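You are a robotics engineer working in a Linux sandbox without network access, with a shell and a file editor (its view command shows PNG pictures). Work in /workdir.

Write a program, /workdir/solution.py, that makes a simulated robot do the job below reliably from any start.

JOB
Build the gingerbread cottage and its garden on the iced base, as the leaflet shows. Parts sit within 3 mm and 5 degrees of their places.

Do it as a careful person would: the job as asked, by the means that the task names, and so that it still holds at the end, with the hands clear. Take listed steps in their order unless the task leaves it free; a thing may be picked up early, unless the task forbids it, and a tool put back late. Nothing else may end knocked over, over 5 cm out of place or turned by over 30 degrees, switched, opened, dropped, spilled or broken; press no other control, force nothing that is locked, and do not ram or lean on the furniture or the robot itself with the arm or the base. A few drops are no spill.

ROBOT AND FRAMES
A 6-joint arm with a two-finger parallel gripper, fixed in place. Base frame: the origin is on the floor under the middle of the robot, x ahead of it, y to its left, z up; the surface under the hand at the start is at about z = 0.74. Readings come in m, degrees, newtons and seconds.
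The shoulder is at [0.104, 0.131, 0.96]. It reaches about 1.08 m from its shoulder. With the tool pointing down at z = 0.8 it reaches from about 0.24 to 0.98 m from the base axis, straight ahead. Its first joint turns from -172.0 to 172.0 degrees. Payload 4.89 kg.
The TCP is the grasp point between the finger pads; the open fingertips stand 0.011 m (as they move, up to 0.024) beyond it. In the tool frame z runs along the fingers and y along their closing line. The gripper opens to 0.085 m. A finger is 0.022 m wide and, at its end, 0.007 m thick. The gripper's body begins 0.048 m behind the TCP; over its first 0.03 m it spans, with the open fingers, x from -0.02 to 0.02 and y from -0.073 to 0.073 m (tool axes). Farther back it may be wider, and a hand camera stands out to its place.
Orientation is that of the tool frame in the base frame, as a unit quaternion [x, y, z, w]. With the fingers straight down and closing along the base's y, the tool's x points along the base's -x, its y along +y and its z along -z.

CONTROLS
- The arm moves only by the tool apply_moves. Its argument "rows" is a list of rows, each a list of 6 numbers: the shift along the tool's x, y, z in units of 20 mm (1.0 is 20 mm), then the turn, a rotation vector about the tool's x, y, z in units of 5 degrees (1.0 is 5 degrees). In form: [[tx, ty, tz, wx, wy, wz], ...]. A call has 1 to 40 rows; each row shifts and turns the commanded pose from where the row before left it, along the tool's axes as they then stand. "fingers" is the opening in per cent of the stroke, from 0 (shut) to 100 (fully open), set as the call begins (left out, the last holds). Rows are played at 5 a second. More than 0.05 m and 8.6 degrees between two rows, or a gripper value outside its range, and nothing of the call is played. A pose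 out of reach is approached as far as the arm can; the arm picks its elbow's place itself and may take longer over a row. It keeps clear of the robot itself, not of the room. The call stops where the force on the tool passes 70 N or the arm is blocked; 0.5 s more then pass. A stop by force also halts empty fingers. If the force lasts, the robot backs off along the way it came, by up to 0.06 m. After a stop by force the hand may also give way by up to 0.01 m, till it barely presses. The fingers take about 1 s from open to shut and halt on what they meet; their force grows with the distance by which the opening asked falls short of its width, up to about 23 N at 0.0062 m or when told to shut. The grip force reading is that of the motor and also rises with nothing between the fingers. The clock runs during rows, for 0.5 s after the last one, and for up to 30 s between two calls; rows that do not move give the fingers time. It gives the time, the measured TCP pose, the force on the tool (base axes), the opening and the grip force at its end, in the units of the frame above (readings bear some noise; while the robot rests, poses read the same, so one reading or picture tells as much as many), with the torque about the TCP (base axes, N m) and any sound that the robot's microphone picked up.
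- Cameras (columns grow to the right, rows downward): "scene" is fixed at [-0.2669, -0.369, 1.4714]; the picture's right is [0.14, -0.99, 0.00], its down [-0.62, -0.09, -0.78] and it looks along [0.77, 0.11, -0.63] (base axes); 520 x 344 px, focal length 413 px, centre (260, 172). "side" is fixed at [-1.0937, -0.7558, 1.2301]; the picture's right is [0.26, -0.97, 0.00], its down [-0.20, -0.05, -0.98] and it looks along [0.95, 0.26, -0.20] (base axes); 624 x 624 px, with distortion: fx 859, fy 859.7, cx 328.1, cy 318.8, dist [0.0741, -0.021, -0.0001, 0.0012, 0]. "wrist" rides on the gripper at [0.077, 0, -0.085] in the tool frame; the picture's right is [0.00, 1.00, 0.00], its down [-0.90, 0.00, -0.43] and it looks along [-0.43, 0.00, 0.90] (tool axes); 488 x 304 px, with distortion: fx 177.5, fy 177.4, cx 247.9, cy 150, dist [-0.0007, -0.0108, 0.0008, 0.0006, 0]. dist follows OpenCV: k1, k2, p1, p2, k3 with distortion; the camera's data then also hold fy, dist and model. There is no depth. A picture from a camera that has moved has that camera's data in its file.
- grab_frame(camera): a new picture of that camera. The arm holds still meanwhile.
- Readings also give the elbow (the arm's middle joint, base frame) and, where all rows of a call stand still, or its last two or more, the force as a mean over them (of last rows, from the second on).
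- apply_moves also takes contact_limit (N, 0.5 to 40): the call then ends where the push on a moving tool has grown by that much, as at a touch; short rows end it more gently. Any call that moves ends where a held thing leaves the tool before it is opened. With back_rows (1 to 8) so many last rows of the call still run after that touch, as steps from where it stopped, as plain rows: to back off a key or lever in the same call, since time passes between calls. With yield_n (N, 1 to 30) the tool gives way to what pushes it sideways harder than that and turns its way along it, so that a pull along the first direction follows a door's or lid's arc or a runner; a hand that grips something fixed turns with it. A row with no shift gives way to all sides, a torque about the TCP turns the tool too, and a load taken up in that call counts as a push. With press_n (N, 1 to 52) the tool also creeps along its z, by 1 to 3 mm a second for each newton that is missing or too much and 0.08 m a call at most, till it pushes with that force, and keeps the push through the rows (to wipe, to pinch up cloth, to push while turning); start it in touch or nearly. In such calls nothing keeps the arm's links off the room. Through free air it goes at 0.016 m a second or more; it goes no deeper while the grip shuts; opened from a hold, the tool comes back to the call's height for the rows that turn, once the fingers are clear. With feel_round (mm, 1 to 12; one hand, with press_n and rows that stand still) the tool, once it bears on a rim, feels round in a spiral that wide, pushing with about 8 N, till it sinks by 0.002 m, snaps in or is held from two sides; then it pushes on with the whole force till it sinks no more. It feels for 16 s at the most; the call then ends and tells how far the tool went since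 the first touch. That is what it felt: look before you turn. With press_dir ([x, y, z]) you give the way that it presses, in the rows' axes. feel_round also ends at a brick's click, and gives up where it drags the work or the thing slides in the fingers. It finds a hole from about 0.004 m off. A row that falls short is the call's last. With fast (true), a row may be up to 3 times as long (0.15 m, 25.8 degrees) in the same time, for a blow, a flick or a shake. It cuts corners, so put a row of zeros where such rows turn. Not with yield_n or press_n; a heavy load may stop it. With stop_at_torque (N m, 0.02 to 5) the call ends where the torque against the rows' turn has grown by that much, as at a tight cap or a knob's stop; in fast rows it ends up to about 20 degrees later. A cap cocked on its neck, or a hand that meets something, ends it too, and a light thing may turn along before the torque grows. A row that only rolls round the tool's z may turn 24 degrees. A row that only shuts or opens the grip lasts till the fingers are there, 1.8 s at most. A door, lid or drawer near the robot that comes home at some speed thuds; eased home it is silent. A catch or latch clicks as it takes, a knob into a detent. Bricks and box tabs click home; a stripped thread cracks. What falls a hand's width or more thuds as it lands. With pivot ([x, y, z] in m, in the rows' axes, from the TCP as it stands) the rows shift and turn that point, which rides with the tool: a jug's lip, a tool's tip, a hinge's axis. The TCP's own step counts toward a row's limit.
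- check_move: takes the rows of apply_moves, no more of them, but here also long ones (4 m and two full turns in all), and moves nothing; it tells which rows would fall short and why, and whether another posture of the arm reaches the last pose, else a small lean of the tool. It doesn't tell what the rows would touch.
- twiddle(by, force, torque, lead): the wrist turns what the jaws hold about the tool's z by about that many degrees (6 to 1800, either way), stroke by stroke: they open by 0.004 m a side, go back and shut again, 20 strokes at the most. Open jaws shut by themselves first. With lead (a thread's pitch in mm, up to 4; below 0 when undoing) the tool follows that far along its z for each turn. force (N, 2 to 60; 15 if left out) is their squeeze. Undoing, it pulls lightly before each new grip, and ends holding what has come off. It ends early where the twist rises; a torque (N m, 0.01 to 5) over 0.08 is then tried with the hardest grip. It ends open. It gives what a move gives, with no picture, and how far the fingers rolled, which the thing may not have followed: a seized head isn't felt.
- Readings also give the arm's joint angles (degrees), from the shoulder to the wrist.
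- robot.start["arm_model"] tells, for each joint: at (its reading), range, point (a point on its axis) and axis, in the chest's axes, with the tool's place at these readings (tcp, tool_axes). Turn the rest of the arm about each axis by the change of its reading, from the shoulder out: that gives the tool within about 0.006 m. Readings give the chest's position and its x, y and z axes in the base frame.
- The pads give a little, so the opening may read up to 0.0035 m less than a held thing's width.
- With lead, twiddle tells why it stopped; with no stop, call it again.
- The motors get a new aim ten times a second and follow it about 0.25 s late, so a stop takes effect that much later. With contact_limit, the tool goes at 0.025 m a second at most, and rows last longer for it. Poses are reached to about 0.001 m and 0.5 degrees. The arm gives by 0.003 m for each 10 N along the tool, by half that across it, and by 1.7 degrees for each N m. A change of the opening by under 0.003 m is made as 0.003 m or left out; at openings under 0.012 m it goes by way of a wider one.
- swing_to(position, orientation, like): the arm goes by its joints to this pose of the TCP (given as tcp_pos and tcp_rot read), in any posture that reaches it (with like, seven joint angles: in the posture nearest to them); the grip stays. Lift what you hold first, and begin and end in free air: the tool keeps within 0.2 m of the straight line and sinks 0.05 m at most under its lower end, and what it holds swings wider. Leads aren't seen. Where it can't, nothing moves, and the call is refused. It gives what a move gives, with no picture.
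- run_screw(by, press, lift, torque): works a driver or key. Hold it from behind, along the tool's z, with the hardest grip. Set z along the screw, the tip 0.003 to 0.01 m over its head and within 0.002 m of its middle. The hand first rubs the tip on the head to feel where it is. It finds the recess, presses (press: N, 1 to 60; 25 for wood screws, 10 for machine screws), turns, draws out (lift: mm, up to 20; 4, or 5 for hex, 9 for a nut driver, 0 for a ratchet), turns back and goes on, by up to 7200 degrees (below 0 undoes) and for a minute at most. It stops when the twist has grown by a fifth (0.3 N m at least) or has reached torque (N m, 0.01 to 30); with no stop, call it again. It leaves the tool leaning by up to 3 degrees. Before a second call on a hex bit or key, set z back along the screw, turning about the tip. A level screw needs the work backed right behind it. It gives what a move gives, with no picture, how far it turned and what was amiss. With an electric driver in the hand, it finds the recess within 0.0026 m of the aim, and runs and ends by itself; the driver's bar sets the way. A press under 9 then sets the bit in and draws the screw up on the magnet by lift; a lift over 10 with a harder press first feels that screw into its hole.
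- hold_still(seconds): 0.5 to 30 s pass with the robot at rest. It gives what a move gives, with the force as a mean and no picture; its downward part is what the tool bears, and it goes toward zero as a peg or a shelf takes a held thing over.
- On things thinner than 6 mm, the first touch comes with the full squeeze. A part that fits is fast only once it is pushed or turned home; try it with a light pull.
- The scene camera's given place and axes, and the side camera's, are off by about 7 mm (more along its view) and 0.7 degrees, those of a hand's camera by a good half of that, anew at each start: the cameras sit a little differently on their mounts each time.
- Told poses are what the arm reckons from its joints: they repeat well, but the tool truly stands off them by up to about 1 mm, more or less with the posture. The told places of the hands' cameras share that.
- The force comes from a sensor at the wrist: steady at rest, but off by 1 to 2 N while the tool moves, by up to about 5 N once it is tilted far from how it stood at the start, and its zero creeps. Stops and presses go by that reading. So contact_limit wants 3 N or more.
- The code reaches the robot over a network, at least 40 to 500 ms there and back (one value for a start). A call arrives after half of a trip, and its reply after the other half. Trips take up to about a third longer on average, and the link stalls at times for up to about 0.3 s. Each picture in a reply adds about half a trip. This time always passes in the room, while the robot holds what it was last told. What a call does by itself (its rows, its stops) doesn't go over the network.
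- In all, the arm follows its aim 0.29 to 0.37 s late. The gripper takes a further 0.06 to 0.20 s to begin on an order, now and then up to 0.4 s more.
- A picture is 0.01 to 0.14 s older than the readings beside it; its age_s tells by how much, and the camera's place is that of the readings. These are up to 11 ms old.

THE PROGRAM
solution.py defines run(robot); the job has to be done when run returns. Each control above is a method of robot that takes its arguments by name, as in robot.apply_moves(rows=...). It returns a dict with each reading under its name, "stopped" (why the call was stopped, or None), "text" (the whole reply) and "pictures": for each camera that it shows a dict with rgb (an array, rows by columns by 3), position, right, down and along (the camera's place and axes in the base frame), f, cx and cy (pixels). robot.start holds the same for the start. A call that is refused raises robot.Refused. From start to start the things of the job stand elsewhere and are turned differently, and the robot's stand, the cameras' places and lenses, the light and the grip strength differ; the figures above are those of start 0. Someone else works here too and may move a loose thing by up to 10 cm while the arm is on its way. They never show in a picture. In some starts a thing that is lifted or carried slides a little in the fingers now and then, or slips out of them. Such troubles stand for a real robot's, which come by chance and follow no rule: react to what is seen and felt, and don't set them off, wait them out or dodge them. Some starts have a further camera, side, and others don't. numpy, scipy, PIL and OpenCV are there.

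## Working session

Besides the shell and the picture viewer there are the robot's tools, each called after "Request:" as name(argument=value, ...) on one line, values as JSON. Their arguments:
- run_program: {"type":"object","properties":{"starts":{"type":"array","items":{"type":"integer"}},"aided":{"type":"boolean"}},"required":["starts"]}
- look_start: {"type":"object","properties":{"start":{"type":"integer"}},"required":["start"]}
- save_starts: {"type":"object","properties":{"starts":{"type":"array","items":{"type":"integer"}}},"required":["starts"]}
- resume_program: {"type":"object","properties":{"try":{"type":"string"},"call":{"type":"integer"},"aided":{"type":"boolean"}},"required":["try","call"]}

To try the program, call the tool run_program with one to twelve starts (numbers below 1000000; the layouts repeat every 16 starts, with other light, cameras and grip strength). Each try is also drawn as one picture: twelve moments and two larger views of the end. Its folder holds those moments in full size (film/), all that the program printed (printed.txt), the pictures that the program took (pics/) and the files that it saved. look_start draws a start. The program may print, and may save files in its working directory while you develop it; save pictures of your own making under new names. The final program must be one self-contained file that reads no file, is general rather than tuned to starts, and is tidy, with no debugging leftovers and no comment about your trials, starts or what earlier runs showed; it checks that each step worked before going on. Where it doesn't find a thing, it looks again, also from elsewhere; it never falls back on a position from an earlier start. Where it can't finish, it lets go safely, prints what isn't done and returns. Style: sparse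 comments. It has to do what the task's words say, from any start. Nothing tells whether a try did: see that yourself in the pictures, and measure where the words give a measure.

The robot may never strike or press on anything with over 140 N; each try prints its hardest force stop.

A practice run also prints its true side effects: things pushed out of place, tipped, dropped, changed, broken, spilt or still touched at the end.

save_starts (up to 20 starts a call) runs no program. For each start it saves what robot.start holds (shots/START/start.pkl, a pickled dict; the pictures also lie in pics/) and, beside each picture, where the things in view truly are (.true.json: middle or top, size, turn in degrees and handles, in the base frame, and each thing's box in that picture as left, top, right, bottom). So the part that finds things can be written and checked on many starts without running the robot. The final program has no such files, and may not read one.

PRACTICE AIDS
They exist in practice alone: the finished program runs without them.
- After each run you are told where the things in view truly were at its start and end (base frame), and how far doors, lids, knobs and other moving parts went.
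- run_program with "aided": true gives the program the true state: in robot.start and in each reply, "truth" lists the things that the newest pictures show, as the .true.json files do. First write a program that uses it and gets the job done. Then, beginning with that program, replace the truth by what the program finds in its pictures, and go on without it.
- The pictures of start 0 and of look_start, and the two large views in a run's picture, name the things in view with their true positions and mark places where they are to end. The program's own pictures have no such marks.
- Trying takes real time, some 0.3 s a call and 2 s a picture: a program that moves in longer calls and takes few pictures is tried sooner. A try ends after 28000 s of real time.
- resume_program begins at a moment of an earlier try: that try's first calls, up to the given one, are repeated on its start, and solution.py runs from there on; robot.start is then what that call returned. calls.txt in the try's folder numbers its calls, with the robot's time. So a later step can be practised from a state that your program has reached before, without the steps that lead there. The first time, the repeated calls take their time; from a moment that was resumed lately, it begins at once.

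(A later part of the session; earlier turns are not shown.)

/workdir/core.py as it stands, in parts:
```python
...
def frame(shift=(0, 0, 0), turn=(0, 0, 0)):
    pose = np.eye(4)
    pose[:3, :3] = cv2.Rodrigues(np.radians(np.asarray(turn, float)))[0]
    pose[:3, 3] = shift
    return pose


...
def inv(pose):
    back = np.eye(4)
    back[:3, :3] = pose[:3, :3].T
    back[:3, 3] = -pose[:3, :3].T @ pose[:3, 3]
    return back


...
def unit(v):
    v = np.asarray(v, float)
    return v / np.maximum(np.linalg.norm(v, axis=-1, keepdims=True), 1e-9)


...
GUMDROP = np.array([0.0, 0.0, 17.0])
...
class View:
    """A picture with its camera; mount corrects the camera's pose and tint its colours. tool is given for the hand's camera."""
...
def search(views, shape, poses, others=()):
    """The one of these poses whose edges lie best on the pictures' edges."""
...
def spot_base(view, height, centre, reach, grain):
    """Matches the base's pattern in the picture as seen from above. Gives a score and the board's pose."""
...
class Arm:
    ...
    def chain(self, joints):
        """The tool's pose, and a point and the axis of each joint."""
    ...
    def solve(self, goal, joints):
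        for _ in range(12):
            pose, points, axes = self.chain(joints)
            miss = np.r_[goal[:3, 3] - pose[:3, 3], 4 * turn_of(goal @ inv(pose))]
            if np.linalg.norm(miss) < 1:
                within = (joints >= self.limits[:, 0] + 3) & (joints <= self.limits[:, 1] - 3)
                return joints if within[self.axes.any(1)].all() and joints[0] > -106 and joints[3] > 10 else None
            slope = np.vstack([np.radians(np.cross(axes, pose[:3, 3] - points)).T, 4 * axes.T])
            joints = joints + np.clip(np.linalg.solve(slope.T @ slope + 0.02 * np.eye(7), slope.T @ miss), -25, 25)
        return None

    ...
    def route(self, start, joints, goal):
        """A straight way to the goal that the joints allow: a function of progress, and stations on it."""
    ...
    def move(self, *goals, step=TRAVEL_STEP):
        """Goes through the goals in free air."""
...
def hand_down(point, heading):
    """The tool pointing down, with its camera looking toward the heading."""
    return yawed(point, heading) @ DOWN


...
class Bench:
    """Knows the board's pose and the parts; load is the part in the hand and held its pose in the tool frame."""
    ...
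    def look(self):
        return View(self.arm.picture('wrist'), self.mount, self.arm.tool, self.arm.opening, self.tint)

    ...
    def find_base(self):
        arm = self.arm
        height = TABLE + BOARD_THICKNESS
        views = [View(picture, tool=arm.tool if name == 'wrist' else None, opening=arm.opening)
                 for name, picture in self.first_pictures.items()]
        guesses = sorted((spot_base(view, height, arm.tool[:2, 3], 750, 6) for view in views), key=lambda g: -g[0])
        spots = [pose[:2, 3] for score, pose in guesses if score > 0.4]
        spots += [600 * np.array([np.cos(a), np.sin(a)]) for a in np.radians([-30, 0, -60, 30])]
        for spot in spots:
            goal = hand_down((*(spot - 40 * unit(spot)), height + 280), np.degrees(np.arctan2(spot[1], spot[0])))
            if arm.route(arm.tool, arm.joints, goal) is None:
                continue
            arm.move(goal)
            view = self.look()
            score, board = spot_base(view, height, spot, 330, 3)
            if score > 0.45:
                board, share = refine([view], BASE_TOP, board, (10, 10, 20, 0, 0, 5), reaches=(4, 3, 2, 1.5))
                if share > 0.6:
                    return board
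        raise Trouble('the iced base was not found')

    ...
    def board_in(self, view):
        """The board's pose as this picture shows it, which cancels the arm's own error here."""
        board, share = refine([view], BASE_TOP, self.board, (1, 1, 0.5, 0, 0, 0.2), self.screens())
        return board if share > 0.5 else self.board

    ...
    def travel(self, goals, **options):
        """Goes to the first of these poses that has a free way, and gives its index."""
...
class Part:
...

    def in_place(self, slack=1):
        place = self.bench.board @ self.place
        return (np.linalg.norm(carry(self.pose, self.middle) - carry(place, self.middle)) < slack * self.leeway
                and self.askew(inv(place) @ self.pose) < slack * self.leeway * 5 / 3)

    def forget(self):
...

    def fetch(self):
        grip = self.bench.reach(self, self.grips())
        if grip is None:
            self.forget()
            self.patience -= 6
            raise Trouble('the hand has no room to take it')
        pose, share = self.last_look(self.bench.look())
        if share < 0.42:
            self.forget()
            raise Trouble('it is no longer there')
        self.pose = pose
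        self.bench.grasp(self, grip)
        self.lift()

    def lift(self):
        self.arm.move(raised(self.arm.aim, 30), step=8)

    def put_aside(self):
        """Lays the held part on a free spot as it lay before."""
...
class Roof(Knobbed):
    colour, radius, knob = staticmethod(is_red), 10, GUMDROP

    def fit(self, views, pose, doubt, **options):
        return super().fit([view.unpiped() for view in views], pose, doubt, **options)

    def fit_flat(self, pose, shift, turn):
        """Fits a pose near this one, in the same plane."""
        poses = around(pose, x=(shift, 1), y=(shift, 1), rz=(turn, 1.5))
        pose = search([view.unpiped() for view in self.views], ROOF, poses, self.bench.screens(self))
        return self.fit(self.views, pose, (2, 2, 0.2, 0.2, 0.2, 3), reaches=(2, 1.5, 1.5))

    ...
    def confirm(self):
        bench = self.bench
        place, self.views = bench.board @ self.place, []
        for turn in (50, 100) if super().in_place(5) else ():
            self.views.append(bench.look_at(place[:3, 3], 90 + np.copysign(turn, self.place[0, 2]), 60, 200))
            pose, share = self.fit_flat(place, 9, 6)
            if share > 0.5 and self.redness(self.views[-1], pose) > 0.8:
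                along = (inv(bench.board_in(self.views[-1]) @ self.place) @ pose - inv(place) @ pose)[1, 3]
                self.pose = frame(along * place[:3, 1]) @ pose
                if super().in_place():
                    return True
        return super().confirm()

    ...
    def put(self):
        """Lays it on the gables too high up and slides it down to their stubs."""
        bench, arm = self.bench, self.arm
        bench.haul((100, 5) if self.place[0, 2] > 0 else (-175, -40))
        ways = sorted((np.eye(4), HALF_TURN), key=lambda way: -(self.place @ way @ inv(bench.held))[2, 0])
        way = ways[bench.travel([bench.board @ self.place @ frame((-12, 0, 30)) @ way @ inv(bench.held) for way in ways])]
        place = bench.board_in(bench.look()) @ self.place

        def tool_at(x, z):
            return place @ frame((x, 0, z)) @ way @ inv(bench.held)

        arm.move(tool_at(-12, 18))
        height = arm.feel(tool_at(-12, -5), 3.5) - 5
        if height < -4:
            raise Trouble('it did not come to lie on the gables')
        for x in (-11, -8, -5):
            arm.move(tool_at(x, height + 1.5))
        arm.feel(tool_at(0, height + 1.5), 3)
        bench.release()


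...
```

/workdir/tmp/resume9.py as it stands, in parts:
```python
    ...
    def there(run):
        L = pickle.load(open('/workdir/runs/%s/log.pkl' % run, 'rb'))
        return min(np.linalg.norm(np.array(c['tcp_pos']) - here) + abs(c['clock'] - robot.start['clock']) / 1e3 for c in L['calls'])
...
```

View /workdir/runs/052_start65/film.png

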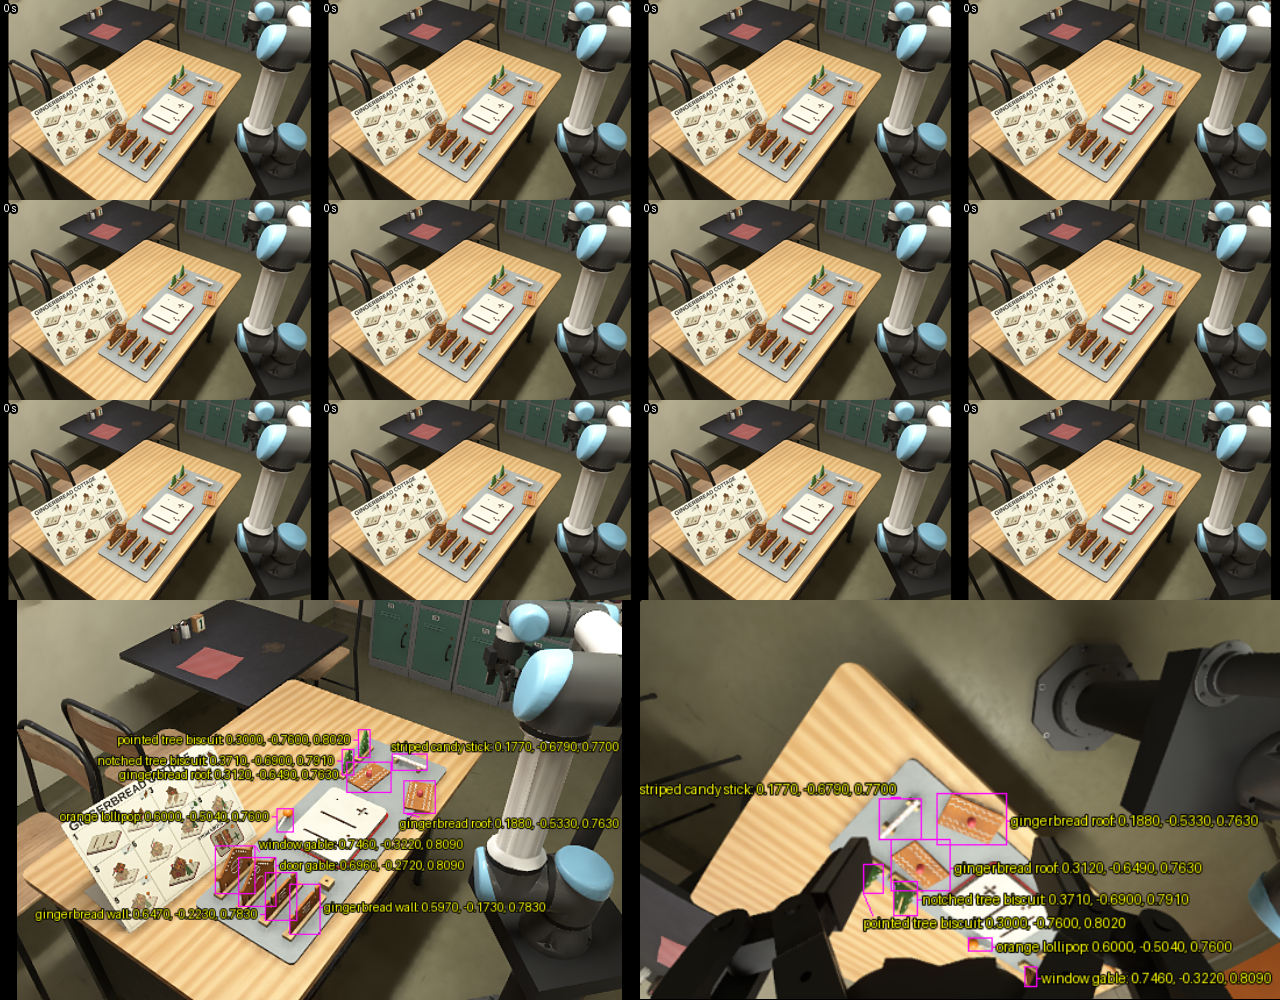

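Request:
save_starts(starts=[65,200,201,202,203,204,205,206,207,208,209,210,211,212,213,214,215,217,233,249])

```text
shots/65: start.pkl, pics/000_scene.true.json, pics/000_wrist.true.json, pics/000_side.true.json
shots/200: start.pkl, pics/000_scene.true.json, pics/000_wrist.true.json, pics/000_side.true.json
shots/201: start.pkl, pics/000_scene.true.json, pics/000_wrist.true.json, pics/000_side.true.json
shots/202: start.pkl, pics/000_scene.true.json, pics/000_wrist.true.json, pics/000_side.true.json
shots/203: start.pkl, pics/000_scene.true.json, pics/000_wrist.true.json, pics/000_side.true.json
shots/204: start.pkl, pics/000_scene.true.json, pics/000_wrist.true.json, pics/000_side.true.json
shots/205: start.pkl, pics/000_scene.true.json, pics/000_wrist.true.json, pics/000_side.true.json
shots/206: start.pkl, pics/000_scene.true.json, pics/000_wrist.true.json, pics/000_side.true.json
shots/207: start.pkl, pics/000_scene.true.json, pics/000_wrist.true.json, pics/000_side.true.json
shots/208: start.pkl, pics/000_scene.true.json, pics/000_wrist.true.json, pics/000_side.true.json
shots/209: start.pkl, pics/000_scene.true.json, pics/000_wrist.true.json, pics/000_side.true.json
shots/210: start.pkl, pics/000_scene.true.json, pics/000_wrist.true.json, pics/000_side.true.json
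shots/211: start.pkl, pics/000_scene.true.json, pics/000_wrist.true.json, pics/000_side.true.json
shots/212: start.pkl, pics/000_scene.true.json, pics/000_wrist.true.json, pics/000_side.true.json
shots/213: start.pkl, pics/000_scene.true.json, pics/000_wrist.true.json, pics/000_side.true.json
shots/214: start.pkl, pics/000_scene.true.json, pics/000_wrist.true.json, pics/000_side.true.json
shots/215: start.pkl, pics/000_scene.true.json, pics/000_wrist.true.json, pics/000_side.true.json
shots/217: start.pkl, pics/000_scene.true.json, pics/000_wrist.true.json, pics/000_side.true.json
shots/233: start.pkl, pics/000_scene.true.json, pics/000_wrist.true.json, pics/000_side.true.json
shots/249: start.pkl, pics/000_scene.true.json, pics/000_wrist.true.json, pics/000_side.true.json
```

```bash
cd /workdir && python3 - <<'E'
import sys,glob,pickle,re,numpy as np
sys.path.insert(0,'/workdir/tmp'); from ev import ev
rows=[]
for d in sorted(glob.glob('runs/04[56]_start*')+glob.glob('runs/052_start*')):
    L=pickle.load(open(d+'/log.pkl','rb')); last={}
    for ts in L['truth'][-8:]:
        if ts and any('iced' in t['name'] for t in ts): last.update(ev(ts))
    txt=open(d+'/printed.txt').read()
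    if '== put left roof' not in txt: continue
    put=txt.split('== put left roof')[-1].split('==')[0]
    f=[[float(x) for x in m.split()] for m in re.findall(r'feel left \S+ \[([^\]]*)\]',put)]
    bt=[float(x) for x in re.search(r'BASE_TOP v\S+ (\S+) by \[([^\]]*)\]',put)[2].split(',')]
    rows.append([last['roofL'][0][1],bt[1],f[0][1],f[1][1]])
r=np.array(rows); print(len(r))
for n,e in (('as is',r[:,0]),('no board_in',r[:,0]-r[:,1]),('and no slide miss',r[:,0]-r[:,1]+r[:,3])): print(n,e.mean().round(2),e.std().round(2),np.sqrt((e**2).mean()).round(2),abs(e).max().round(1))
A=np.c_[r[:,1:],np.ones(len(r))]; k=np.linalg.lstsq(A,r[:,0],rcond=None)[0]; print(k.round(2),(r[:,0]-A@k).std())
for f in sorted(glob.glob('shots/*/start.pkl'),key=lambda f:int(f.split('/')[1])):
    s=pickle.load(open(f,'rb')); print(f.split('/')[1],s['tcp_pos'],s['joint angles'][0],s['joint angles'][3],s['joint angles'][6],list(s['pictures']))
E
```

```text
29
as is 0.79 0.91 1.2 2.7
no board_in 0.73 0.77 1.06 2.4
and no slide miss 0.63 0.52 0.82 1.4
[ 1.33 -0.44 -0.85  0.52] 0.4573367751635115
0 [0.5601, -0.0278, 1.0878] -18.7 98.9 -18.6 ['scene', 'wrist', 'side']
1 [0.5836, -0.227, 1.0907] -37.0 88.1 -37.0 ['scene', 'wrist', 'side']
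2 [0.5118, -0.0702, 1.0307] -25.9 111.6 -25.9 ['scene', 'wrist', 'side']
3 [0.4462, -0.412, 1.0046] -60.6 98.7 -60.5 ['scene', 'wrist', 'side']
4 [0.6051, -0.1141, 1.0848] -25.7 91.0 -25.7 ['scene', 'wrist', 'side']
5 [0.5289, -0.2644, 1.0659] -43.8 96.2 -43.8 ['scene', 'wrist', 'side']
6 [0.1571, -0.4808, 0.9957] -94.4 110.9 -94.4 ['scene', 'wrist', 'side']
7 [0.5411, -0.1772, 1.0326] -35.3 103.8 -35.3 ['scene', 'wrist', 'side']
8 [0.5351, -0.2662, 1.0963] -43.5 91.5 -43.6 ['scene', 'wrist', 'side']
9 [0.2429, -0.3676, 1.0351] -82.6 116.9 -82.6 ['scene', 'wrist', 'side']
10 [0.4454, -0.4115, 1.052] -60.6 93.9 -60.7 ['scene', 'wrist', 'side']
11 [0.2943, -0.4505, 1.0028] -77.8 107.7 -77.8 ['scene', 'wrist', 'side']
12 [0.4958, -0.2653, 1.0962] -46.5 96.5 -46.5 ['scene', 'wrist', 'side']
13 [0.4524, -0.3092, 1.0575] -53.8 102.8 -53.8 ['scene', 'wrist', 'side']
14 [0.2684, -0.4542, 1.0452] -80.9 104.2 -80.8 ['scene', 'wrist', 'side']
15 [0.5068, -0.3441, 1.0034] -51.3 99.0 -51.3 ['scene', 'wrist', 'side']
65 [0.0117, -0.5554, 1.0861] -108.9 90.7 -108.9 ['scene', 'wrist', 'side']
200 [0.3278, -0.4546, 1.0543] -74.2 99.2 -74.2 ['scene', 'wrist', 'side']
201 [0.2718, -0.5388, 1.0409] -81.9 92.6 -81.9 ['scene', 'wrist', 'side']
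202 [0.274, -0.3355, 0.9942] -77.1 123.3 -77.1 ['scene', 'wrist', 'side']
203 [0.167, -0.5543, 1.0481] -92.8 94.2 -92.7 ['scene', 'wrist', 'side']
204 [0.4138, -0.2467, 1.094] -53.0 106.9 -53.0 ['scene', 'wrist', 'side']
205 [0.5132, -0.1346, 1.0142] -33.0 111.5 -33.0 ['scene', 'wrist', 'side']
206 [0.4226, -0.3681, 0.9945] -60.4 107.2 -60.4 ['scene', 'wrist', 'side']
207 [0.3595, -0.5045, 0.9914] -72.5 96.4 -72.5 ['scene', 'wrist', 'side']
208 [0.3457, -0.397, 1.0051] -70.1 110.1 -70.3 ['scene', 'wrist', 'side']
209 [0.3925, -0.2328, 1.004] -54.2 121.1 -54.4 ['scene', 'wrist', 'side']
210 [0.5605, -0.0132, 1.0692] -17.0 101.2 -17.0 ['scene', 'wrist', 'side']
211 [0.3776, -0.2399, 1.0094] -56.7 121.4 -56.8 ['scene', 'wrist', 'side']
212 [0.1324, -0.4978, 0.999] -97.1 108.8 -97.2 ['scene', 'wrist', 'side']
213 [0.6043, -0.0368, 1.0738] -18.1 94.1 -18.1 ['scene', 'wrist', 'side']
214 [0.6084, -0.0235, 0.9946] -16.6 102.2 -16.6 ['scene', 'wrist', 'side']
215 [0.2663, -0.4964, 1.0923] -81.9 93.0 -81.9 ['scene', 'wrist', 'side']
217 [0.2571, -0.4539, 1.0504] -82.2 104.4 -82.2 ['scene', 'wrist', 'side']
233 [0.6338, 0.0726, 1.0288] -6.2 94.0 -6.2 ['scene', 'wrist', 'side']
249 [0.5395, -0.2472, 1.0416] -41.6 98.8 -41.6 ['scene', 'wrist', 'side']
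```

```bash
cd /workdir && python3 - <<'E'
p='src/50_parts.py'
s=open(p).read()
def rep(a,b):
    global s
    assert s.count(a)==1,(s.count(a),a)
    s=s.replace(a,b)
rep('''    def in_place(self, slack=1):
        """Nothing guides it along the ridge, so the limit is tighter there."""
        along = (inv(self.bench.board @ self.place) @ self.pose)[1, 3]
        return super().in_place(slack) and abs(along) < slack * (self.leeway - 0.6)
''','''    def along(self):
        """How far it lies from its place along the ridge, where nothing guides it."""
        return (inv(self.bench.board @ self.place) @ self.pose)[1, 3]

    def in_place(self, slack=1):
        return super().in_place(slack) and abs(self.along()) < slack * np.interp(self.leeway, (2.3, 3), (1.3, 2.4))
''')
rep('''                along = (inv(bench.board_in(self.views[-1]) @ self.place) @ pose - inv(place) @ pose)[1, 3]
                self.pose = frame(along * place[:3, 1]) @ pose
''','''                arm_error = (bench.board_in(self.views[-1]) @ self.place - place)[:3, 3] @ place[:3, 1]
                self.pose = frame(-arm_error * place[:3, 1]) @ pose
''')
rep('''    colour, radius, knob = staticmethod(is_red), 10, GUMDROP
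''','''    colour, radius, knob = staticmethod(is_red), 10, GUMDROP
    trim = 0.0
''')
rep('''    def lift(self):
        self.bench.held[1, 3] = 0
        self.arm.move(self.arm.aim @ frame((0, 0, -40)), step=8)
''','''    def fetch(self):
        """A roof that lay a little off is aimed the other way next."""
        miss = self.along() if super().in_place(1.5) else 0
        super().fetch()
        self.trim -= miss

    def lift(self):
        self.bench.held[1, 3] = 0
        self.arm.move(self.arm.aim @ frame((0, 0, -40)), step=8)
''')
rep('''        way = ways[bench.travel([bench.board @ self.place @ frame((-12, 0, 30)) @ way @ inv(bench.held) for way in ways])]
        place = bench.board_in(bench.look()) @ self.place
''','''        place = bench.board @ self.place @ frame((0, self.trim, 0))
        way = ways[bench.travel([place @ frame((-12, 0, 30)) @ way @ inv(bench.held) for way in ways])]
''')
open(p,'w').write(s)

p='src/30_arm.py'
s=open(p).read()
rep('''                return joints if within[self.axes.any(1)].all() and joints[0] > -106 and joints[3] > 10 else None
''','''                clear = joints[0] > min(-106, self.joints[0] - 3) and joints[3] > 10
                return joints if clear and within[self.axes.any(1)].all() else None
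''')
open(p,'w').write(s)

p='src/40_bench.py'
s=open(p).read()
rep("spot_base(view, height, arm.tool[:2, 3], 750, 6)","spot_base(view, height, (450, -100), 850, 6)")
open(p,'w').write(s)
E
./build.sh && cat > tmp/startcheck.py <<'E'
import sys,glob,pickle,json,time,numpy as np
sys.path.insert(0,'/workdir')
from core import *
from multiprocessing import Pool
class Fake:
    def __init__(s,start): s.start=start
def base_of(n):
    t=[t for f in glob.glob('/workdir/shots/%d/pics/*.true.json'%n) for t in (lambda j: j if isinstance(j,list) else j.get('things',j.get('truth')))(json.load(open(f))) if 'door' in t['name']]
    return np.array(t[0]['centre'][:2])*1000-(240.4,183.8)
def one(n):
    st=pickle.load(open('/workdir/shots/%d/start.pkl'%n,'rb')); b=Bench(Fake(st)); arm=b.arm; true=base_of(n)
    t=time.process_time()
    gs=[spot_base(View(p,tool=arm.tool if k=='wrist' else None,opening=arm.opening),750,(450,-100),850,6) for k,p in st['pictures'].items()]
    t=time.process_time()-t
    goal=hand_down((*(true-40*unit(true)),1030),np.degrees(np.arctan2(true[1],true[0])))
    ok=arm.route(arm.tool,arm.joints,goal) is not None
    bad=[]
    j0=arm.joints.copy()
    for a in (-135,-120,-110,0,20,40):
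        j=j0.copy(); j[0]=a; j[6]=a; arm.joints=j; arm.tool=arm.chain(j)[0]
        if arm.route(arm.tool,j,goal) is None: bad.append(a)
    return '%d %s route %s bad %s cpu %.1f'%(n,[(round(s,2),int(np.linalg.norm(p[:2,3]-true))) for s,p in gs if p is not None],ok,bad,t)
if __name__=='__main__':
    for l in Pool(6).map(one,sorted(int(f.split('/')[-2]) for f in glob.glob('/workdir/shots/*/start.pkl'))): print(l)
E
python3 tmp/startcheck.py
```

```text
0 [(0.7, 27), (0.72, 7), (0.74, 1)] route True bad [] cpu 3.5
1 [(0.68, 19), (0.51, 1), (0.69, 10)] route True bad [] cpu 3.5
2 [(0.69, 7), (0.65, 7), (0.75, 8)] route True bad [] cpu 3.5
3 [(0.7, 10), (0.56, 7), (0.69, 11)] route True bad [] cpu 3.5
4 [(0.72, 20), (0.73, 5), (0.73, 16)] route True bad [] cpu 3.5
5 [(0.66, 22), (0.78, 3), (0.72, 5)] route True bad [] cpu 3.5
6 [(0.71, 16), (0.41, 64), (0.71, 8)] route True bad [] cpu 3.5
7 [(0.62, 25), (0.62, 0), (0.71, 0)] route True bad [] cpu 3.5
8 [(0.68, 15), (0.69, 9), (0.69, 17)] route True bad [] cpu 3.5
9 [(0.68, 13), (0.75, 7), (0.72, 17)] route True bad [] cpu 3.4
10 [(0.72, 4), (0.76, 3), (0.7, 14)] route True bad [] cpu 3.5
11 [(0.7, 14), (0.57, 2), (0.69, 27)] route True bad [] cpu 3.5
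12 [(0.69, 8), (0.74, 6), (0.64, 2)] route True bad [] cpu 3.4
13 [(0.66, 10), (0.79, 1), (0.63, 17)] route True bad [] cpu 3.5
14 [(0.73, 22), (0.76, 3), (0.67, 11)] route True bad [] cpu 3.4
15 [(0.69, 12), (0.65, 4), (0.75, 2)] route True bad [] cpu 3.5
65 [(0.66, 13), (0.54, 16), (0.68, 23)] route True bad [] cpu 3.5
200 [(0.65, 11), (0.7, 3), (0.74, 2)] route True bad [] cpu 3.5
201 [(0.72, 4), (0.33, 430), (0.74, 15)] route True bad [] cpu 3.5
202 [(0.7, 16), (0.6, 5), (0.74, 9)] route True bad [] cpu 3.4
203 [(0.68, 19), (0.38, 104), (0.72, 7)] route True bad [] cpu 3.4
204 [(0.71, 17), (0.77, 3), (0.69, 30)] route True bad [] cpu 3.5
205 [(0.69, 6), (0.63, 8), (0.73, 14)] route True bad [] cpu 3.5
206 [(0.74, 15), (0.46, 9), (0.72, 16)] route True bad [] cpu 3.4
207 [(0.71, 25), (0.56, 10), (0.69, 2)] route True bad [] cpu 3.5
208 [(0.71, 19), (0.54, 1), (0.72, 22)] route True bad [] cpu 3.5
209 [(0.75, 6), (0.54, 5), (0.75, 9)] route True bad [] cpu 3.4
210 [(0.71, 19), (0.71, 13), (0.72, 16)] route True bad [] cpu 3.5
211 [(0.72, 7), (0.63, 7), (0.75, 14)] route True bad [] cpu 3.4
212 [(0.69, 17), (0.42, 451), (0.71, 26)] route True bad [] cpu 3.5
213 [(0.7, 3), (0.71, 3), (0.73, 5)] route True bad [] cpu 3.4
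214 [(0.7, 9), (0.51, 58), (0.73, 19)] route True bad [] cpu 3.5
215 [(0.71, 4), (0.41, 4), (0.75, 9)] route True bad [] cpu 3.4
217 [(0.68, 14), (0.59, 2), (0.71, 2)] route True bad [] cpu 3.5
233 [(0.71, 13), (0.46, 58), (0.71, 21)] route True bad [] cpu 3.5
249 [(0.6, 34), (0.74, 2), (0.75, 5)] route True bad [] cpu 3.5
```

Request:
run_program(starts=[65,67,64,212,233,68,69,70,72,74,75,76], aided=true)

```text
start 65: the program ran to its end; ended at 738 s after 360 calls; force stops 0; side effects: none; picture: runs/054_start65/film.png
truly, at the start (base frame, m): gingerbread wall middle [0.597, -0.173, 0.783], turned -135.0 degrees; gingerbread wall middle [0.647, -0.223, 0.783], turned -135.0 degrees; door gable middle [0.696, -0.272, 0.809], turned -135.0 degrees; window gable middle [0.746, -0.322, 0.809], turned -135.0 degrees; gingerbread roof middle [0.188, -0.533, 0.763], turned -26.0 degrees; gingerbread roof middle [0.312, -0.649, 0.763], turned 127.0 degrees; striped candy stick middle [0.177, -0.679, 0.77], turned -135.0 degrees; notched tree biscuit middle [0.371, -0.69, 0.791], turned -135.0 degrees; pointed tree biscuit middle [0.3, -0.76, 0.802], turned -135.0 degrees; orange lollipop middle [0.6, -0.504, 0.76], turned -40.0 degrees
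truly, at the end (base frame, m): gingerbread wall middle [0.51, -0.408, 0.791], turned 135.0 degrees; gingerbread wall middle [0.451, -0.468, 0.791], turned 135.0 degrees; door gable middle [0.453, -0.41, 0.827], turned -135.0 degrees; window gable middle [0.51, -0.467, 0.827], turned -135.0 degrees; gingerbread roof middle [0.508, -0.412, 0.867], turned 45.0 degrees; gingerbread roof middle [0.454, -0.465, 0.867], turned 45.0 degrees; striped candy stick middle [0.481, -0.438, 0.892], turned -135.0 degrees; notched tree biscuit middle [0.377, -0.486, 0.799], turned -135.0 degrees; pointed tree biscuit middle [0.376, -0.486, 0.81], turned 135.0 degrees; orange lollipop middle [0.434, -0.551, 0.798], turned 120.0 degrees; iced cottage base middle [0.456, -0.456, 0.759], turned -135.0 degrees; grey biscuit board middle [0.456, -0.456, 0.755], turned -135.0 degrees
                                                                                                                                                                                                                                                                                                                                                                                                                                                                                                                                                                                                                                                                                                                                                                                                                                                                                                                                                                                                                                                                                                                                                                                                                                                                                                                                                                                                                                                                                                                                                                                   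                                                                                                                                                                                                                                                                                                                                                                                                                                                                                                                                                                                                                                                                                                                                                                                                                                                                                                                                                                         
END t=738 cpu 29 views 98 not done: []

start 67: the program ran to its end; ended at 703 s after 305 calls; force stops 0; side effects: none; picture: runs/054_start67/film.png
truly, at the start (base frame, m): gingerbread wall middle [0.704, 0.003, 0.783], turned -135.0 degrees; gingerbread wall middle [0.753, -0.046, 0.783], turned -135.0 degrees; door gable middle [0.803, -0.096, 0.809], turned -135.0 degrees; window gable middle [0.852, -0.145, 0.809], turned -135.0 degrees; gingerbread roof middle [0.313, -0.363, 0.763], turned 57.0 degrees; gingerbread roof middle [0.399, -0.456, 0.763], turned -45.0 degrees; striped candy stick middle [0.283, -0.502, 0.77], turned -135.0 degrees; notched tree biscuit middle [0.477, -0.513, 0.791], turned -135.0 degrees; pointed tree biscuit middle [0.406, -0.583, 0.802], turned -135.0 degrees; orange lollipop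 middle [0.7, -0.189, 0.761], turned 168.0 degrees
truly, at the end (base frame, m): gingerbread wall middle [0.616, -0.232, 0.791], turned 135.0 degrees; gingerbread wall middle [0.557, -0.292, 0.791], turned 135.0 degrees; door gable middle [0.559, -0.234, 0.827], turned -135.0 degrees; window gable middle [0.615, -0.29, 0.827], turned -135.0 degrees; gingerbread roof middle [0.614, -0.236, 0.867], turned -135.0 degrees; gingerbread roof middle [0.56, -0.288, 0.867], turned -135.0 degrees; striped candy stick middle [0.587, -0.262, 0.892], turned -135.0 degrees; notched tree biscuit middle [0.482, -0.309, 0.799], turned -135.0 degrees; pointed tree biscuit middle [0.482, -0.31, 0.81], turned 135.0 degrees; orange lollipop middle [0.541, -0.374, 0.798], turned 167.0 degrees; iced cottage base middle [0.562, -0.279, 0.759], turned -135.0 degrees; grey biscuit board middle [0.562, -0.279, 0.755], turned -135.0 degrees; cottage leaflet middle [0.936, -0.363, 0.873], turned -136.0 degrees
                                                                                                                                                                                                                                                                                                                                                                                                                                                                                                                                                                                                                                                                                                                                                                                                                                                                                                                                                                                                                                                                                                                                                                                                                                                                                                                                                                                                                                                      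                                                                                                                                                                                                                                                                                                                                                                                                                                                                                                                                                                                                                                                                                                                                                                                                                                                                                                                                                                                                                                                                                                      
END t=702 cpu 26 views 73 not done: []

start 64: the program ran to its end; ended at 682 s after 309 calls; force stops 0; side effects: none; picture: runs/054_start64/film.png
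truly, at the start (base frame, m): gingerbread wall middle [0.668, -0.032, 0.783], turned -135.0 degrees; gingerbread wall middle [0.718, -0.081, 0.783], turned -135.0 degrees; door gable middle [0.767, -0.131, 0.809], turned -135.0 degrees; window gable middle [0.817, -0.18, 0.809], turned -135.0 degrees; gingerbread roof middle [0.293, -0.421, 0.763], turned -45.0 degrees; gingerbread roof middle [0.364, -0.491, 0.763], turned -45.0 degrees; striped candy stick middle [0.247, -0.537, 0.77], turned -135.0 degrees; notched tree biscuit middle [0.442, -0.548, 0.791], turned -135.0 degrees; pointed tree biscuit middle [0.371, -0.619, 0.802], turned -135.0 degrees; orange lollipop middle [0.761, -0.284, 0.754], turned 11.0 degrees
truly, at the end (base frame, m): gingerbread wall middle [0.581, -0.267, 0.791], turned 135.0 degrees; gingerbread wall middle [0.522, -0.327, 0.791], turned 135.0 degrees; door gable middle [0.523, -0.269, 0.827], turned -135.0 degrees; window gable middle [0.58, -0.325, 0.827], turned -135.0 degrees; gingerbread roof middle [0.578, -0.27, 0.867], turned 45.0 degrees; gingerbread roof middle [0.525, -0.323, 0.867], turned -135.0 degrees; striped candy stick middle [0.552, -0.296, 0.892], turned -135.0 degrees; notched tree biscuit middle [0.446, -0.345, 0.799], turned -135.0 degrees; pointed tree biscuit middle [0.446, -0.345, 0.81], turned 135.0 degrees; orange lollipop middle [0.505, -0.409, 0.798], turned 46.0 degrees; iced cottage base middle [0.527, -0.315, 0.759], turned -135.0 degrees; grey biscuit board middle [0.527, -0.315, 0.755], turned -135.0 degrees
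                                                                                                                                                                                                                                                                                                                                                                                                                                                                                                                                                                                                                                                                                                                                                                                                                                                                                                                                                                                                                                                                                                                                                                                                                                                                                                                                                                                                                                                                                                                                                                                                                                                                                                                                                                                                                                                                                                                                                                                                                                                                                                                                                                                                                                                                                                                                                                                                                                                                                                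                                                            
END t=682 cpu 28 views 79 not done: []

start 212: the program ran to its end; ended at 667 s after 320 calls; force stops 0; side effects: none; picture: runs/054_start212/film.png
truly, at the start (base frame, m): gingerbread wall middle [0.739, -0.032, 0.783], turned -135.0 degrees; gingerbread wall middle [0.788, -0.081, 0.783], turned -135.0 degrees; door gable middle [0.841, -0.134, 0.809], turned -135.0 degrees; window gable middle [0.887, -0.18, 0.809], turned -135.0 degrees; gingerbread roof middle [0.364, -0.421, 0.763], turned -45.0 degrees; gingerbread roof middle [0.435, -0.491, 0.763], turned -45.0 degrees; striped candy stick middle [0.318, -0.537, 0.77], turned -135.0 degrees; notched tree biscuit middle [0.513, -0.548, 0.791], turned -135.0 degrees; pointed tree biscuit middle [0.442, -0.619, 0.802], turned -135.0 degrees; orange lollipop middle [0.827, -0.078, 0.76], turned -46.0 degrees
truly, at the end (base frame, m): gingerbread wall middle [0.652, -0.267, 0.791], turned 135.0 degrees; gingerbread wall middle [0.593, -0.327, 0.791], turned 135.0 degrees; door gable middle [0.594, -0.269, 0.827], turned -135.0 degrees; window gable middle [0.651, -0.325, 0.827], turned -135.0 degrees; gingerbread roof middle [0.648, -0.27, 0.867], turned 45.0 degrees; gingerbread roof middle [0.596, -0.324, 0.867], turned -135.0 degrees; striped candy stick middle [0.622, -0.296, 0.892], turned -135.0 degrees; notched tree biscuit middle [0.517, -0.344, 0.799], turned -135.0 degrees; pointed tree biscuit middle [0.517, -0.345, 0.81], turned 135.0 degrees; orange lollipop middle [0.575, -0.409, 0.798], turned -50.0 degrees; iced cottage base middle [0.597, -0.315, 0.759], turned -135.0 degrees; grey biscuit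 board middle [0.597, -0.315, 0.755], turned -135.0 degrees; cottage leaflet middle [0.95, -0.44, 0.873], turned -116.0 degrees
                                                                                                                                                                                                                                                                                                                                                                                                                                                                                                                                                                                                                                                                                                                                                                                                                                                                                                                                                                                                                                                                                                                                                                                                                                                                                                                                                                                                                                                                                                                                                                                                                                                                                                                                                                                                                                                                                                                                                                                                                                                                                                                                                                                                                                                                                                                                                                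                                                                                                                                                                                            
END t=667 cpu 38 views 85 not done: []

start 233: the program ran to its end; ended at 673 s after 316 calls; force stops 0; side effects: none; picture: runs/054_start233/film.png
truly, at the start (base frame, m): gingerbread wall middle [0.704, -0.067, 0.783], turned -135.0 degrees; gingerbread wall middle [0.753, -0.117, 0.783], turned -135.0 degrees; door gable middle [0.803, -0.166, 0.809], turned -135.0 degrees; window gable middle [0.852, -0.216, 0.809], turned -135.0 degrees; gingerbread roof middle [0.329, -0.456, 0.763], turned -45.0 degrees; gingerbread roof middle [0.399, -0.527, 0.763], turned -45.0 degrees; striped candy stick middle [0.283, -0.573, 0.77], turned -135.0 degrees; notched tree biscuit middle [0.477, -0.583, 0.791], turned -135.0 degrees; pointed tree biscuit middle [0.406, -0.654, 0.802], turned -135.0 degrees; orange lollipop middle [0.735, -0.242, 0.76], turned -150.0 degrees
truly, at the end (base frame, m): gingerbread wall middle [0.616, -0.303, 0.791], turned 135.0 degrees; gingerbread wall middle [0.557, -0.362, 0.791], turned 135.0 degrees; door gable middle [0.558, -0.304, 0.827], turned -135.0 degrees; window gable middle [0.615, -0.361, 0.827], turned -135.0 degrees; gingerbread roof middle [0.614, -0.307, 0.867], turned 45.0 degrees; gingerbread roof middle [0.56, -0.359, 0.867], turned -135.0 degrees; striped candy stick middle [0.586, -0.333, 0.892], turned -135.0 degrees; notched tree biscuit middle [0.482, -0.381, 0.799], turned -135.0 degrees; pointed tree biscuit middle [0.482, -0.381, 0.81], turned 135.0 degrees; orange lollipop middle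 [0.541, -0.445, 0.798], turned -177.0 degrees; iced cottage base middle [0.562, -0.35, 0.759], turned -135.0 degrees; grey biscuit board middle [0.562, -0.35, 0.755], turned -135.0 degrees; cottage leaflet middle [0.88, -0.44, 0.873], turned -140.0 degrees
                                                                                                                                                                                                                                                                                                                                                                                                                                                                                                                                                                                                                                                                                                                                                                                                                                                                                                                                                                                                                                                                                                                                                                                                                                                                                                                                                                                                                                                                                                                                                                                                                                                                                                                                                                                                                                                                                                                                                                                                                                                                                                                                                                                                                              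                                                                                                                                                                                                                                                                                                                              
END t=673 cpu 28 views 73 not done: []

start 68: the program ran to its end; ended at 736 s after 329 calls; force stops 0; side effects: none; picture: runs/054_start68/film.png
truly, at the start (base frame, m): gingerbread wall middle [0.739, -0.032, 0.783], turned -135.0 degrees; gingerbread wall middle [0.788, -0.081, 0.783], turned -135.0 degrees; door gable middle [0.841, -0.134, 0.809], turned -135.0 degrees; window gable middle [0.887, -0.18, 0.809], turned -135.0 degrees; gingerbread roof middle [0.364, -0.421, 0.763], turned -45.0 degrees; gingerbread roof middle [0.435, -0.491, 0.763], turned -45.0 degrees; striped candy stick middle [0.318, -0.537, 0.77], turned -135.0 degrees; notched tree biscuit middle [0.513, -0.548, 0.791], turned -135.0 degrees; pointed tree biscuit middle [0.442, -0.619, 0.802], turned -135.0 degrees; orange lollipop middle [0.827, -0.078, 0.76], turned -46.0 degrees; iced cottage base middle [0.598, -0.315, 0.759], turned -135.0 degrees; grey biscuit board middle [0.598, -0.315, 0.755], turned -135.0 degrees
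truly, at the end (base frame, m): gingerbread wall middle [0.652, -0.267, 0.791], turned 135.0 degrees; gingerbread wall middle [0.592, -0.326, 0.791], turned 135.0 degrees; door gable middle [0.594, -0.268, 0.827], turned -135.0 degrees; window gable middle [0.651, -0.325, 0.827], turned -135.0 degrees; gingerbread roof middle [0.65, -0.271, 0.867], turned 45.0 degrees; gingerbread roof middle [0.596, -0.323, 0.867], turned -135.0 degrees; striped candy stick middle [0.623, -0.296, 0.892], turned -135.0 degrees; notched tree biscuit middle [0.518, -0.344, 0.799], turned -136.0 degrees; pointed tree biscuit middle [0.517, -0.344, 0.81], turned 134.0 degrees; orange lollipop middle [0.575, -0.41, 0.798], turned -49.0 degrees; iced cottage base middle [0.597, -0.315, 0.759], turned -135.0 degrees; grey biscuit board middle [0.598, -0.315, 0.755], turned -135.0 degrees; cottage leaflet middle [0.95, -0.44, 0.873], turned -116.0 degrees
                                                                                                                                                                                                                                                                                                                                                                                                                                                                                                                                                                                                                                                                                                                                                                                                                                                                                                                                                                                                                                                                                                                                                                                                                                                                                                                                                                                                                                                                                                            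                                                                                                                                                                                                                                                                                                                                                                                                                                                                                                                                                                                                                                                                                                                                                                                                                                                                                                                                                                                                                                                
END t=736 cpu 35 views 84 not done: []

start 69: the program ran to its end; ended at 677 s after 292 calls; force stops 0; side effects: none; picture: runs/054_start69/film.png
truly, at the start (base frame, m): gingerbread wall middle [0.704, -0.138, 0.783], turned -135.0 degrees; gingerbread wall middle [0.753, -0.188, 0.783], turned -135.0 degrees; door gable middle [0.803, -0.237, 0.809], turned -135.0 degrees; window gable middle [0.852, -0.287, 0.809], turned -135.0 degrees; gingerbread roof middle [0.329, -0.527, 0.763], turned -45.0 degrees; gingerbread roof middle [0.399, -0.598, 0.763], turned -45.0 degrees; striped candy stick middle [0.283, -0.644, 0.77], turned -135.0 degrees; notched tree biscuit middle [0.477, -0.654, 0.791], turned -135.0 degrees; pointed tree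 biscuit middle [0.406, -0.725, 0.802], turned -135.0 degrees; orange lollipop middle [0.546, -0.215, 0.756], turned 75.0 degrees; iced cottage base middle [0.562, -0.421, 0.759], turned -135.0 degrees
truly, at the end (base frame, m): gingerbread wall middle [0.617, -0.374, 0.791], turned 135.0 degrees; gingerbread wall middle [0.557, -0.433, 0.791], turned 135.0 degrees; door gable middle [0.559, -0.375, 0.827], turned -135.0 degrees; window gable middle [0.616, -0.432, 0.827], turned -135.0 degrees; gingerbread roof middle [0.614, -0.377, 0.867], turned 45.0 degrees; gingerbread roof middle [0.561, -0.43, 0.867], turned -135.0 degrees; striped candy stick middle [0.587, -0.403, 0.892], turned -135.0 degrees; notched tree biscuit middle [0.482, -0.451, 0.799], turned -135.0 degrees; pointed tree biscuit middle [0.482, -0.452, 0.81], turned 135.0 degrees; orange lollipop middle [0.54, -0.515, 0.798], turned 100.0 degrees; iced cottage base middle [0.562, -0.421, 0.759], turned -135.0 degrees; grey biscuit board middle [0.562, -0.421, 0.755], turned -135.0 degrees
                                                                                                                                                                                                                                                                                                                                                                                                                                                                                                                                                                                                                                                                                                                                                                                                                                                                                                                                                                                                                                                                                                                                                                                                                                                                                                                                                                      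                                                                                                                                                                                                                                                                                                                                                                                                                                                                                                                                                                                                                                                                                                                                                                                                                                                                                                                                                                                                                                                                                                                                                                                      
END t=676 cpu 22 views 71 not done: []

start 70: the program ran to its end; ended at 813 s after 371 calls; force stops 0; side effects: none; picture: runs/054_start70/film.png
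truly, at the start (base frame, m): gingerbread wall middle [0.668, -0.103, 0.783], turned -135.0 degrees; gingerbread wall middle [0.718, -0.152, 0.783], turned -135.0 degrees; door gable middle [0.767, -0.202, 0.809], turned -135.0 degrees; window gable middle [0.817, -0.251, 0.809], turned -135.0 degrees; gingerbread roof middle [0.279, -0.473, 0.763], turned 107.0 degrees; gingerbread roof middle [0.188, -0.631, 0.763], turned -134.0 degrees; striped candy stick middle [0.247, -0.608, 0.77], turned -135.0 degrees; notched tree biscuit middle [0.442, -0.619, 0.791], turned -135.0 degrees; pointed tree biscuit middle [0.371, -0.689, 0.802], turned -135.0 degrees; orange lollipop middle [0.687, -0.418, 0.758], turned -102.0 degrees; iced cottage base middle [0.527, -0.385, 0.759], turned -135.0 degrees; grey biscuit board middle [0.527, -0.385, 0.755], turned -135.0 degrees
truly, at the end (base frame, m): gingerbread wall middle [0.581, -0.338, 0.791], turned 135.0 degrees; gingerbread wall middle [0.522, -0.397, 0.791], turned 135.0 degrees; door gable middle [0.524, -0.339, 0.827], turned -135.0 degrees; window gable middle [0.581, -0.396, 0.827], turned -135.0 degrees; gingerbread roof middle [0.579, -0.341, 0.867], turned -135.0 degrees; gingerbread roof middle [0.526, -0.394, 0.867], turned -135.0 degrees; striped candy stick middle [0.552, -0.368, 0.892], turned -135.0 degrees; notched tree biscuit middle [0.447, -0.415, 0.799], turned -134.0 degrees; pointed tree biscuit middle [0.447, -0.415, 0.81], turned 135.0 degrees; orange lollipop middle [0.505, -0.479, 0.798], turned 121.0 degrees; iced cottage base middle [0.527, -0.385, 0.759], turned -135.0 degrees; grey biscuit board middle [0.527, -0.385, 0.755], turned -135.0 degrees
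                                                                                                                                                                                                                                                                                                                                                                                                                                                                                                                                                                                                                                                                                                                                                                                                                                                                                                                                                                                                                                                                                                                                                                                                                                                                                                                                                                                                                                                                                                                                                                                                                                                                                                                                                                                                                                                                                                                                                                                                                                                                                                                                                                                                                                                                                                                                                                                                                                                                                                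                                                            
END t=813 cpu 26 views 99 not done: []

start 72: the program ran to its end; ended at 624 s after 291 calls; force stops 0; side effects: none; picture: runs/054_start72/film.png
truly, at the start (base frame, m): gingerbread wall middle [0.633, -0.138, 0.783], turned -135.0 degrees; gingerbread wall middle [0.682, -0.187, 0.783], turned -135.0 degrees; door gable middle [0.732, -0.237, 0.809], turned -135.0 degrees; window gable middle [0.781, -0.286, 0.809], turned -135.0 degrees; gingerbread roof middle [0.258, -0.527, 0.763], turned -45.0 degrees; gingerbread roof middle [0.329, -0.598, 0.763], turned -45.0 degrees; striped candy stick middle [0.212, -0.643, 0.77], turned -135.0 degrees; notched tree biscuit middle [0.407, -0.654, 0.791], turned -135.0 degrees; pointed tree biscuit middle [0.336, -0.725, 0.802], turned -135.0 degrees; orange lollipop middle [0.688, -0.359, 0.76], turned 63.0 degrees; iced cottage base middle [0.491, -0.421, 0.759], turned -135.0 degrees; grey biscuit board middle [0.491, -0.421, 0.755], turned -135.0 degrees
truly, at the end (base frame, m): gingerbread wall middle [0.546, -0.373, 0.791], turned 135.0 degrees; gingerbread wall middle [0.487, -0.433, 0.791], turned 135.0 degrees; door gable middle [0.489, -0.374, 0.827], turned -135.0 degrees; window gable middle [0.545, -0.431, 0.827], turned -135.0 degrees; gingerbread roof middle [0.545, -0.377, 0.867], turned 45.0 degrees; gingerbread roof middle [0.49, -0.429, 0.867], turned -135.0 degrees; striped candy stick middle [0.517, -0.402, 0.892], turned -135.0 degrees; notched tree biscuit middle [0.412, -0.451, 0.799], turned -135.0 degrees; pointed tree biscuit middle [0.412, -0.451, 0.81], turned 135.0 degrees; orange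 lollipop middle [0.471, -0.515, 0.798], turned -59.0 degrees; iced cottage base middle [0.491, -0.421, 0.759], turned -135.0 degrees; grey biscuit board middle [0.491, -0.421, 0.755], turned -135.0 degrees
                                                                                                                                                                                                                                                                                                                                                                                                                                                                                                                                                                                                                                                                                                                                                                                                                                                                                                                                                                                                                                                                                                                                                                                                                                                                                                                                                                                                                                                                                                                                                                                                                                                                                                                                                                                                                                                                                                                                                                                                                                                                                                                                                                                                                                                                                 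                                                                                                                                                                                                                                                                           
END t=624 cpu 23 views 74 not done: []

start 74: the program ran to its end; ended at 872 s after 353 calls; force stops 0; side effects: none; picture: runs/054_start74/film.png
truly, at the start (base frame, m): gingerbread wall middle [0.739, -0.103, 0.783], turned -135.0 degrees; gingerbread wall middle [0.788, -0.152, 0.783], turned -135.0 degrees; door gable middle [0.838, -0.202, 0.809], turned -135.0 degrees; window gable middle [0.887, -0.251, 0.809], turned -135.0 degrees; gingerbread roof middle [0.364, -0.491, 0.763], turned -45.0 degrees; gingerbread roof middle [0.435, -0.562, 0.763], turned -45.0 degrees; striped candy stick middle [0.318, -0.608, 0.77], turned -135.0 degrees; notched tree biscuit middle [0.513, -0.619, 0.791], turned -135.0 degrees; pointed tree biscuit middle [0.442, -0.689, 0.802], turned -135.0 degrees; orange lollipop middle [0.746, -0.023, 0.754], turned -172.0 degrees
truly, at the end (base frame, m): gingerbread wall middle [0.652, -0.338, 0.791], turned 135.0 degrees; gingerbread wall middle [0.593, -0.398, 0.791], turned 135.0 degrees; door gable middle [0.595, -0.34, 0.827], turned -135.0 degrees; window gable middle [0.651, -0.396, 0.827], turned -135.0 degrees; gingerbread roof middle [0.649, -0.341, 0.867], turned 45.0 degrees; gingerbread roof middle [0.596, -0.394, 0.867], turned -135.0 degrees; striped candy stick middle [0.623, -0.368, 0.892], turned -135.0 degrees; notched tree biscuit middle [0.518, -0.415, 0.799], turned -135.0 degrees; pointed tree biscuit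 middle [0.517, -0.415, 0.81], turned 135.0 degrees; orange lollipop middle [0.576, -0.479, 0.798], turned 60.0 degrees; iced cottage base middle [0.597, -0.385, 0.759], turned -135.0 degrees; grey biscuit board middle [0.598, -0.385, 0.755], turned -135.0 degrees
                                                                                                                                                                                                                                                                                                                                                                                                                                                                                                                                                                                                                                                                                                                                                                                                                                                                                                                                                                                                                                                                                                                                                                                                                                                                                                                                                                                                                                                                                                                                                                                                                                                                                                                                                                                                                                                                                                                                                                                                                                                                                                                                                                                                                       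                                                                                                                                                                                                                                                                                                                                     
END t=872 cpu 29 views 86 not done: []

start 75: the program ran to its end; ended at 229 s after 120 calls; force stops 0; side effects: none; picture: runs/054_start75/film.png
truly, at the start (base frame, m): gingerbread wall middle [0.704, -0.067, 0.783], turned -135.0 degrees; gingerbread wall middle [0.753, -0.117, 0.783], turned -135.0 degrees; door gable middle [0.803, -0.166, 0.809], turned -135.0 degrees; window gable middle [0.852, -0.216, 0.809], turned -135.0 degrees; gingerbread roof middle [0.299, -0.452, 0.763], turned 103.0 degrees; gingerbread roof middle [0.399, -0.527, 0.763], turned -45.0 degrees; striped candy stick middle [0.283, -0.573, 0.77], turned -135.0 degrees; notched tree biscuit middle [0.477, -0.583, 0.791], turned -135.0 degrees; pointed tree biscuit middle [0.406, -0.654, 0.802], turned -135.0 degrees; orange lollipop middle [0.669, -0.227, 0.76], turned 104.0 degrees; iced cottage base middle [0.562, -0.35, 0.759], turned -135.0 degrees; grey biscuit board middle [0.562, -0.35, 0.755], turned -135.0 degrees
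truly, at the end (base frame, m): gingerbread wall middle [0.704, -0.067, 0.783], turned -135.0 degrees; gingerbread wall middle [0.775, -0.139, 0.765], turned -135.0 degrees; door gable middle [0.803, -0.166, 0.809], turned -135.0 degrees; window gable middle [0.852, -0.216, 0.809], turned -135.0 degrees; gingerbread roof middle [0.299, -0.452, 0.763], turned 103.0 degrees; gingerbread roof middle [0.399, -0.527, 0.763], turned -45.0 degrees; striped candy stick middle [0.283, -0.573, 0.77], turned -135.0 degrees; notched tree biscuit middle [0.477, -0.583, 0.791], turned -135.0 degrees; pointed tree biscuit middle [0.406, -0.654, 0.802], turned -135.0 degrees; orange lollipop middle [0.657, -0.204, 0.76], turned -42.0 degrees; iced cottage base middle [0.562, -0.35, 0.759], turned -135.0 degrees; grey biscuit board middle [0.562, -0.35, 0.755], turned -135.0 degrees
                                                                                                                                                                                                                                                                                                                                                                                                                                                                                                                                                                                                                                                                                                                                                                                                                                                                                                                                                                                                                                                                                                                                                                                                                                                                                                                                                                                                                                                                                                                                                                              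                                                                                                                                                                                                                                                                                                                                                                                                                                                                                                                                                                                                                                                                                                                                                                                                                                 
END t=229 cpu 30 views 52 not done: ['right wall', 'left wall', 'window gable', 'door gable', 'left roof', 'right roof', 'candy stick', 'notched tree', 'pointed tree', 'lollipop']

start 76: the program ran to its end; ended at 683 s after 300 calls; force stops 0; side effects: none; picture: runs/054_start76/film.png
truly, at the start (base frame, m): gingerbread wall middle [0.598, -0.103, 0.783], turned -135.0 degrees; gingerbread wall middle [0.647, -0.152, 0.783], turned -135.0 degrees; door gable middle [0.697, -0.202, 0.809], turned -135.0 degrees; window gable middle [0.746, -0.251, 0.809], turned -135.0 degrees; gingerbread roof middle [0.223, -0.491, 0.763], turned -45.0 degrees; gingerbread roof middle [0.293, -0.562, 0.763], turned -45.0 degrees; striped candy stick middle [0.177, -0.608, 0.77], turned -135.0 degrees; notched tree biscuit middle [0.371, -0.619, 0.791], turned -135.0 degrees; pointed tree biscuit middle [0.301, -0.689, 0.802], turned -135.0 degrees; orange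 lollipop middle [0.827, -0.231, 0.756], turned 159.0 degrees
truly, at the end (base frame, m): gingerbread wall middle [0.511, -0.339, 0.791], turned 135.0 degrees; gingerbread wall middle [0.451, -0.398, 0.791], turned 135.0 degrees; door gable middle [0.453, -0.34, 0.827], turned -135.0 degrees; window gable middle [0.509, -0.397, 0.827], turned -135.0 degrees; gingerbread roof middle [0.508, -0.343, 0.867], turned 45.0 degrees; gingerbread roof middle [0.454, -0.395, 0.867], turned -135.0 degrees; striped candy stick middle [0.48, -0.368, 0.892], turned -135.0 degrees; notched tree biscuit middle [0.377, -0.415, 0.799], turned -135.0 degrees; pointed tree biscuit middle [0.376, -0.415, 0.81], turned 135.0 degrees; orange lollipop middle [0.434, -0.48, 0.798], turned 166.0 degrees; iced cottage base middle [0.456, -0.385, 0.759], turned -135.0 degrees; grey biscuit board middle [0.456, -0.385, 0.755], turned -135.0 degrees
                                                                                                                                                                                                                                                                                                                                                                                                                                                                                                                                                                                                                                                                                                                                                                                                                                                                                                                                                                                                                                                                                                                                                                                                                                                                                                                                                                                                                                                                                                                   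                                                                                                                                                                                                                                                                                                                                                                                                                                                                                                                                                                                                                                                                                                                                                                                                                                                                                                                                                                                                                                         
END t=682 cpu 24 views 77 not done: []
```

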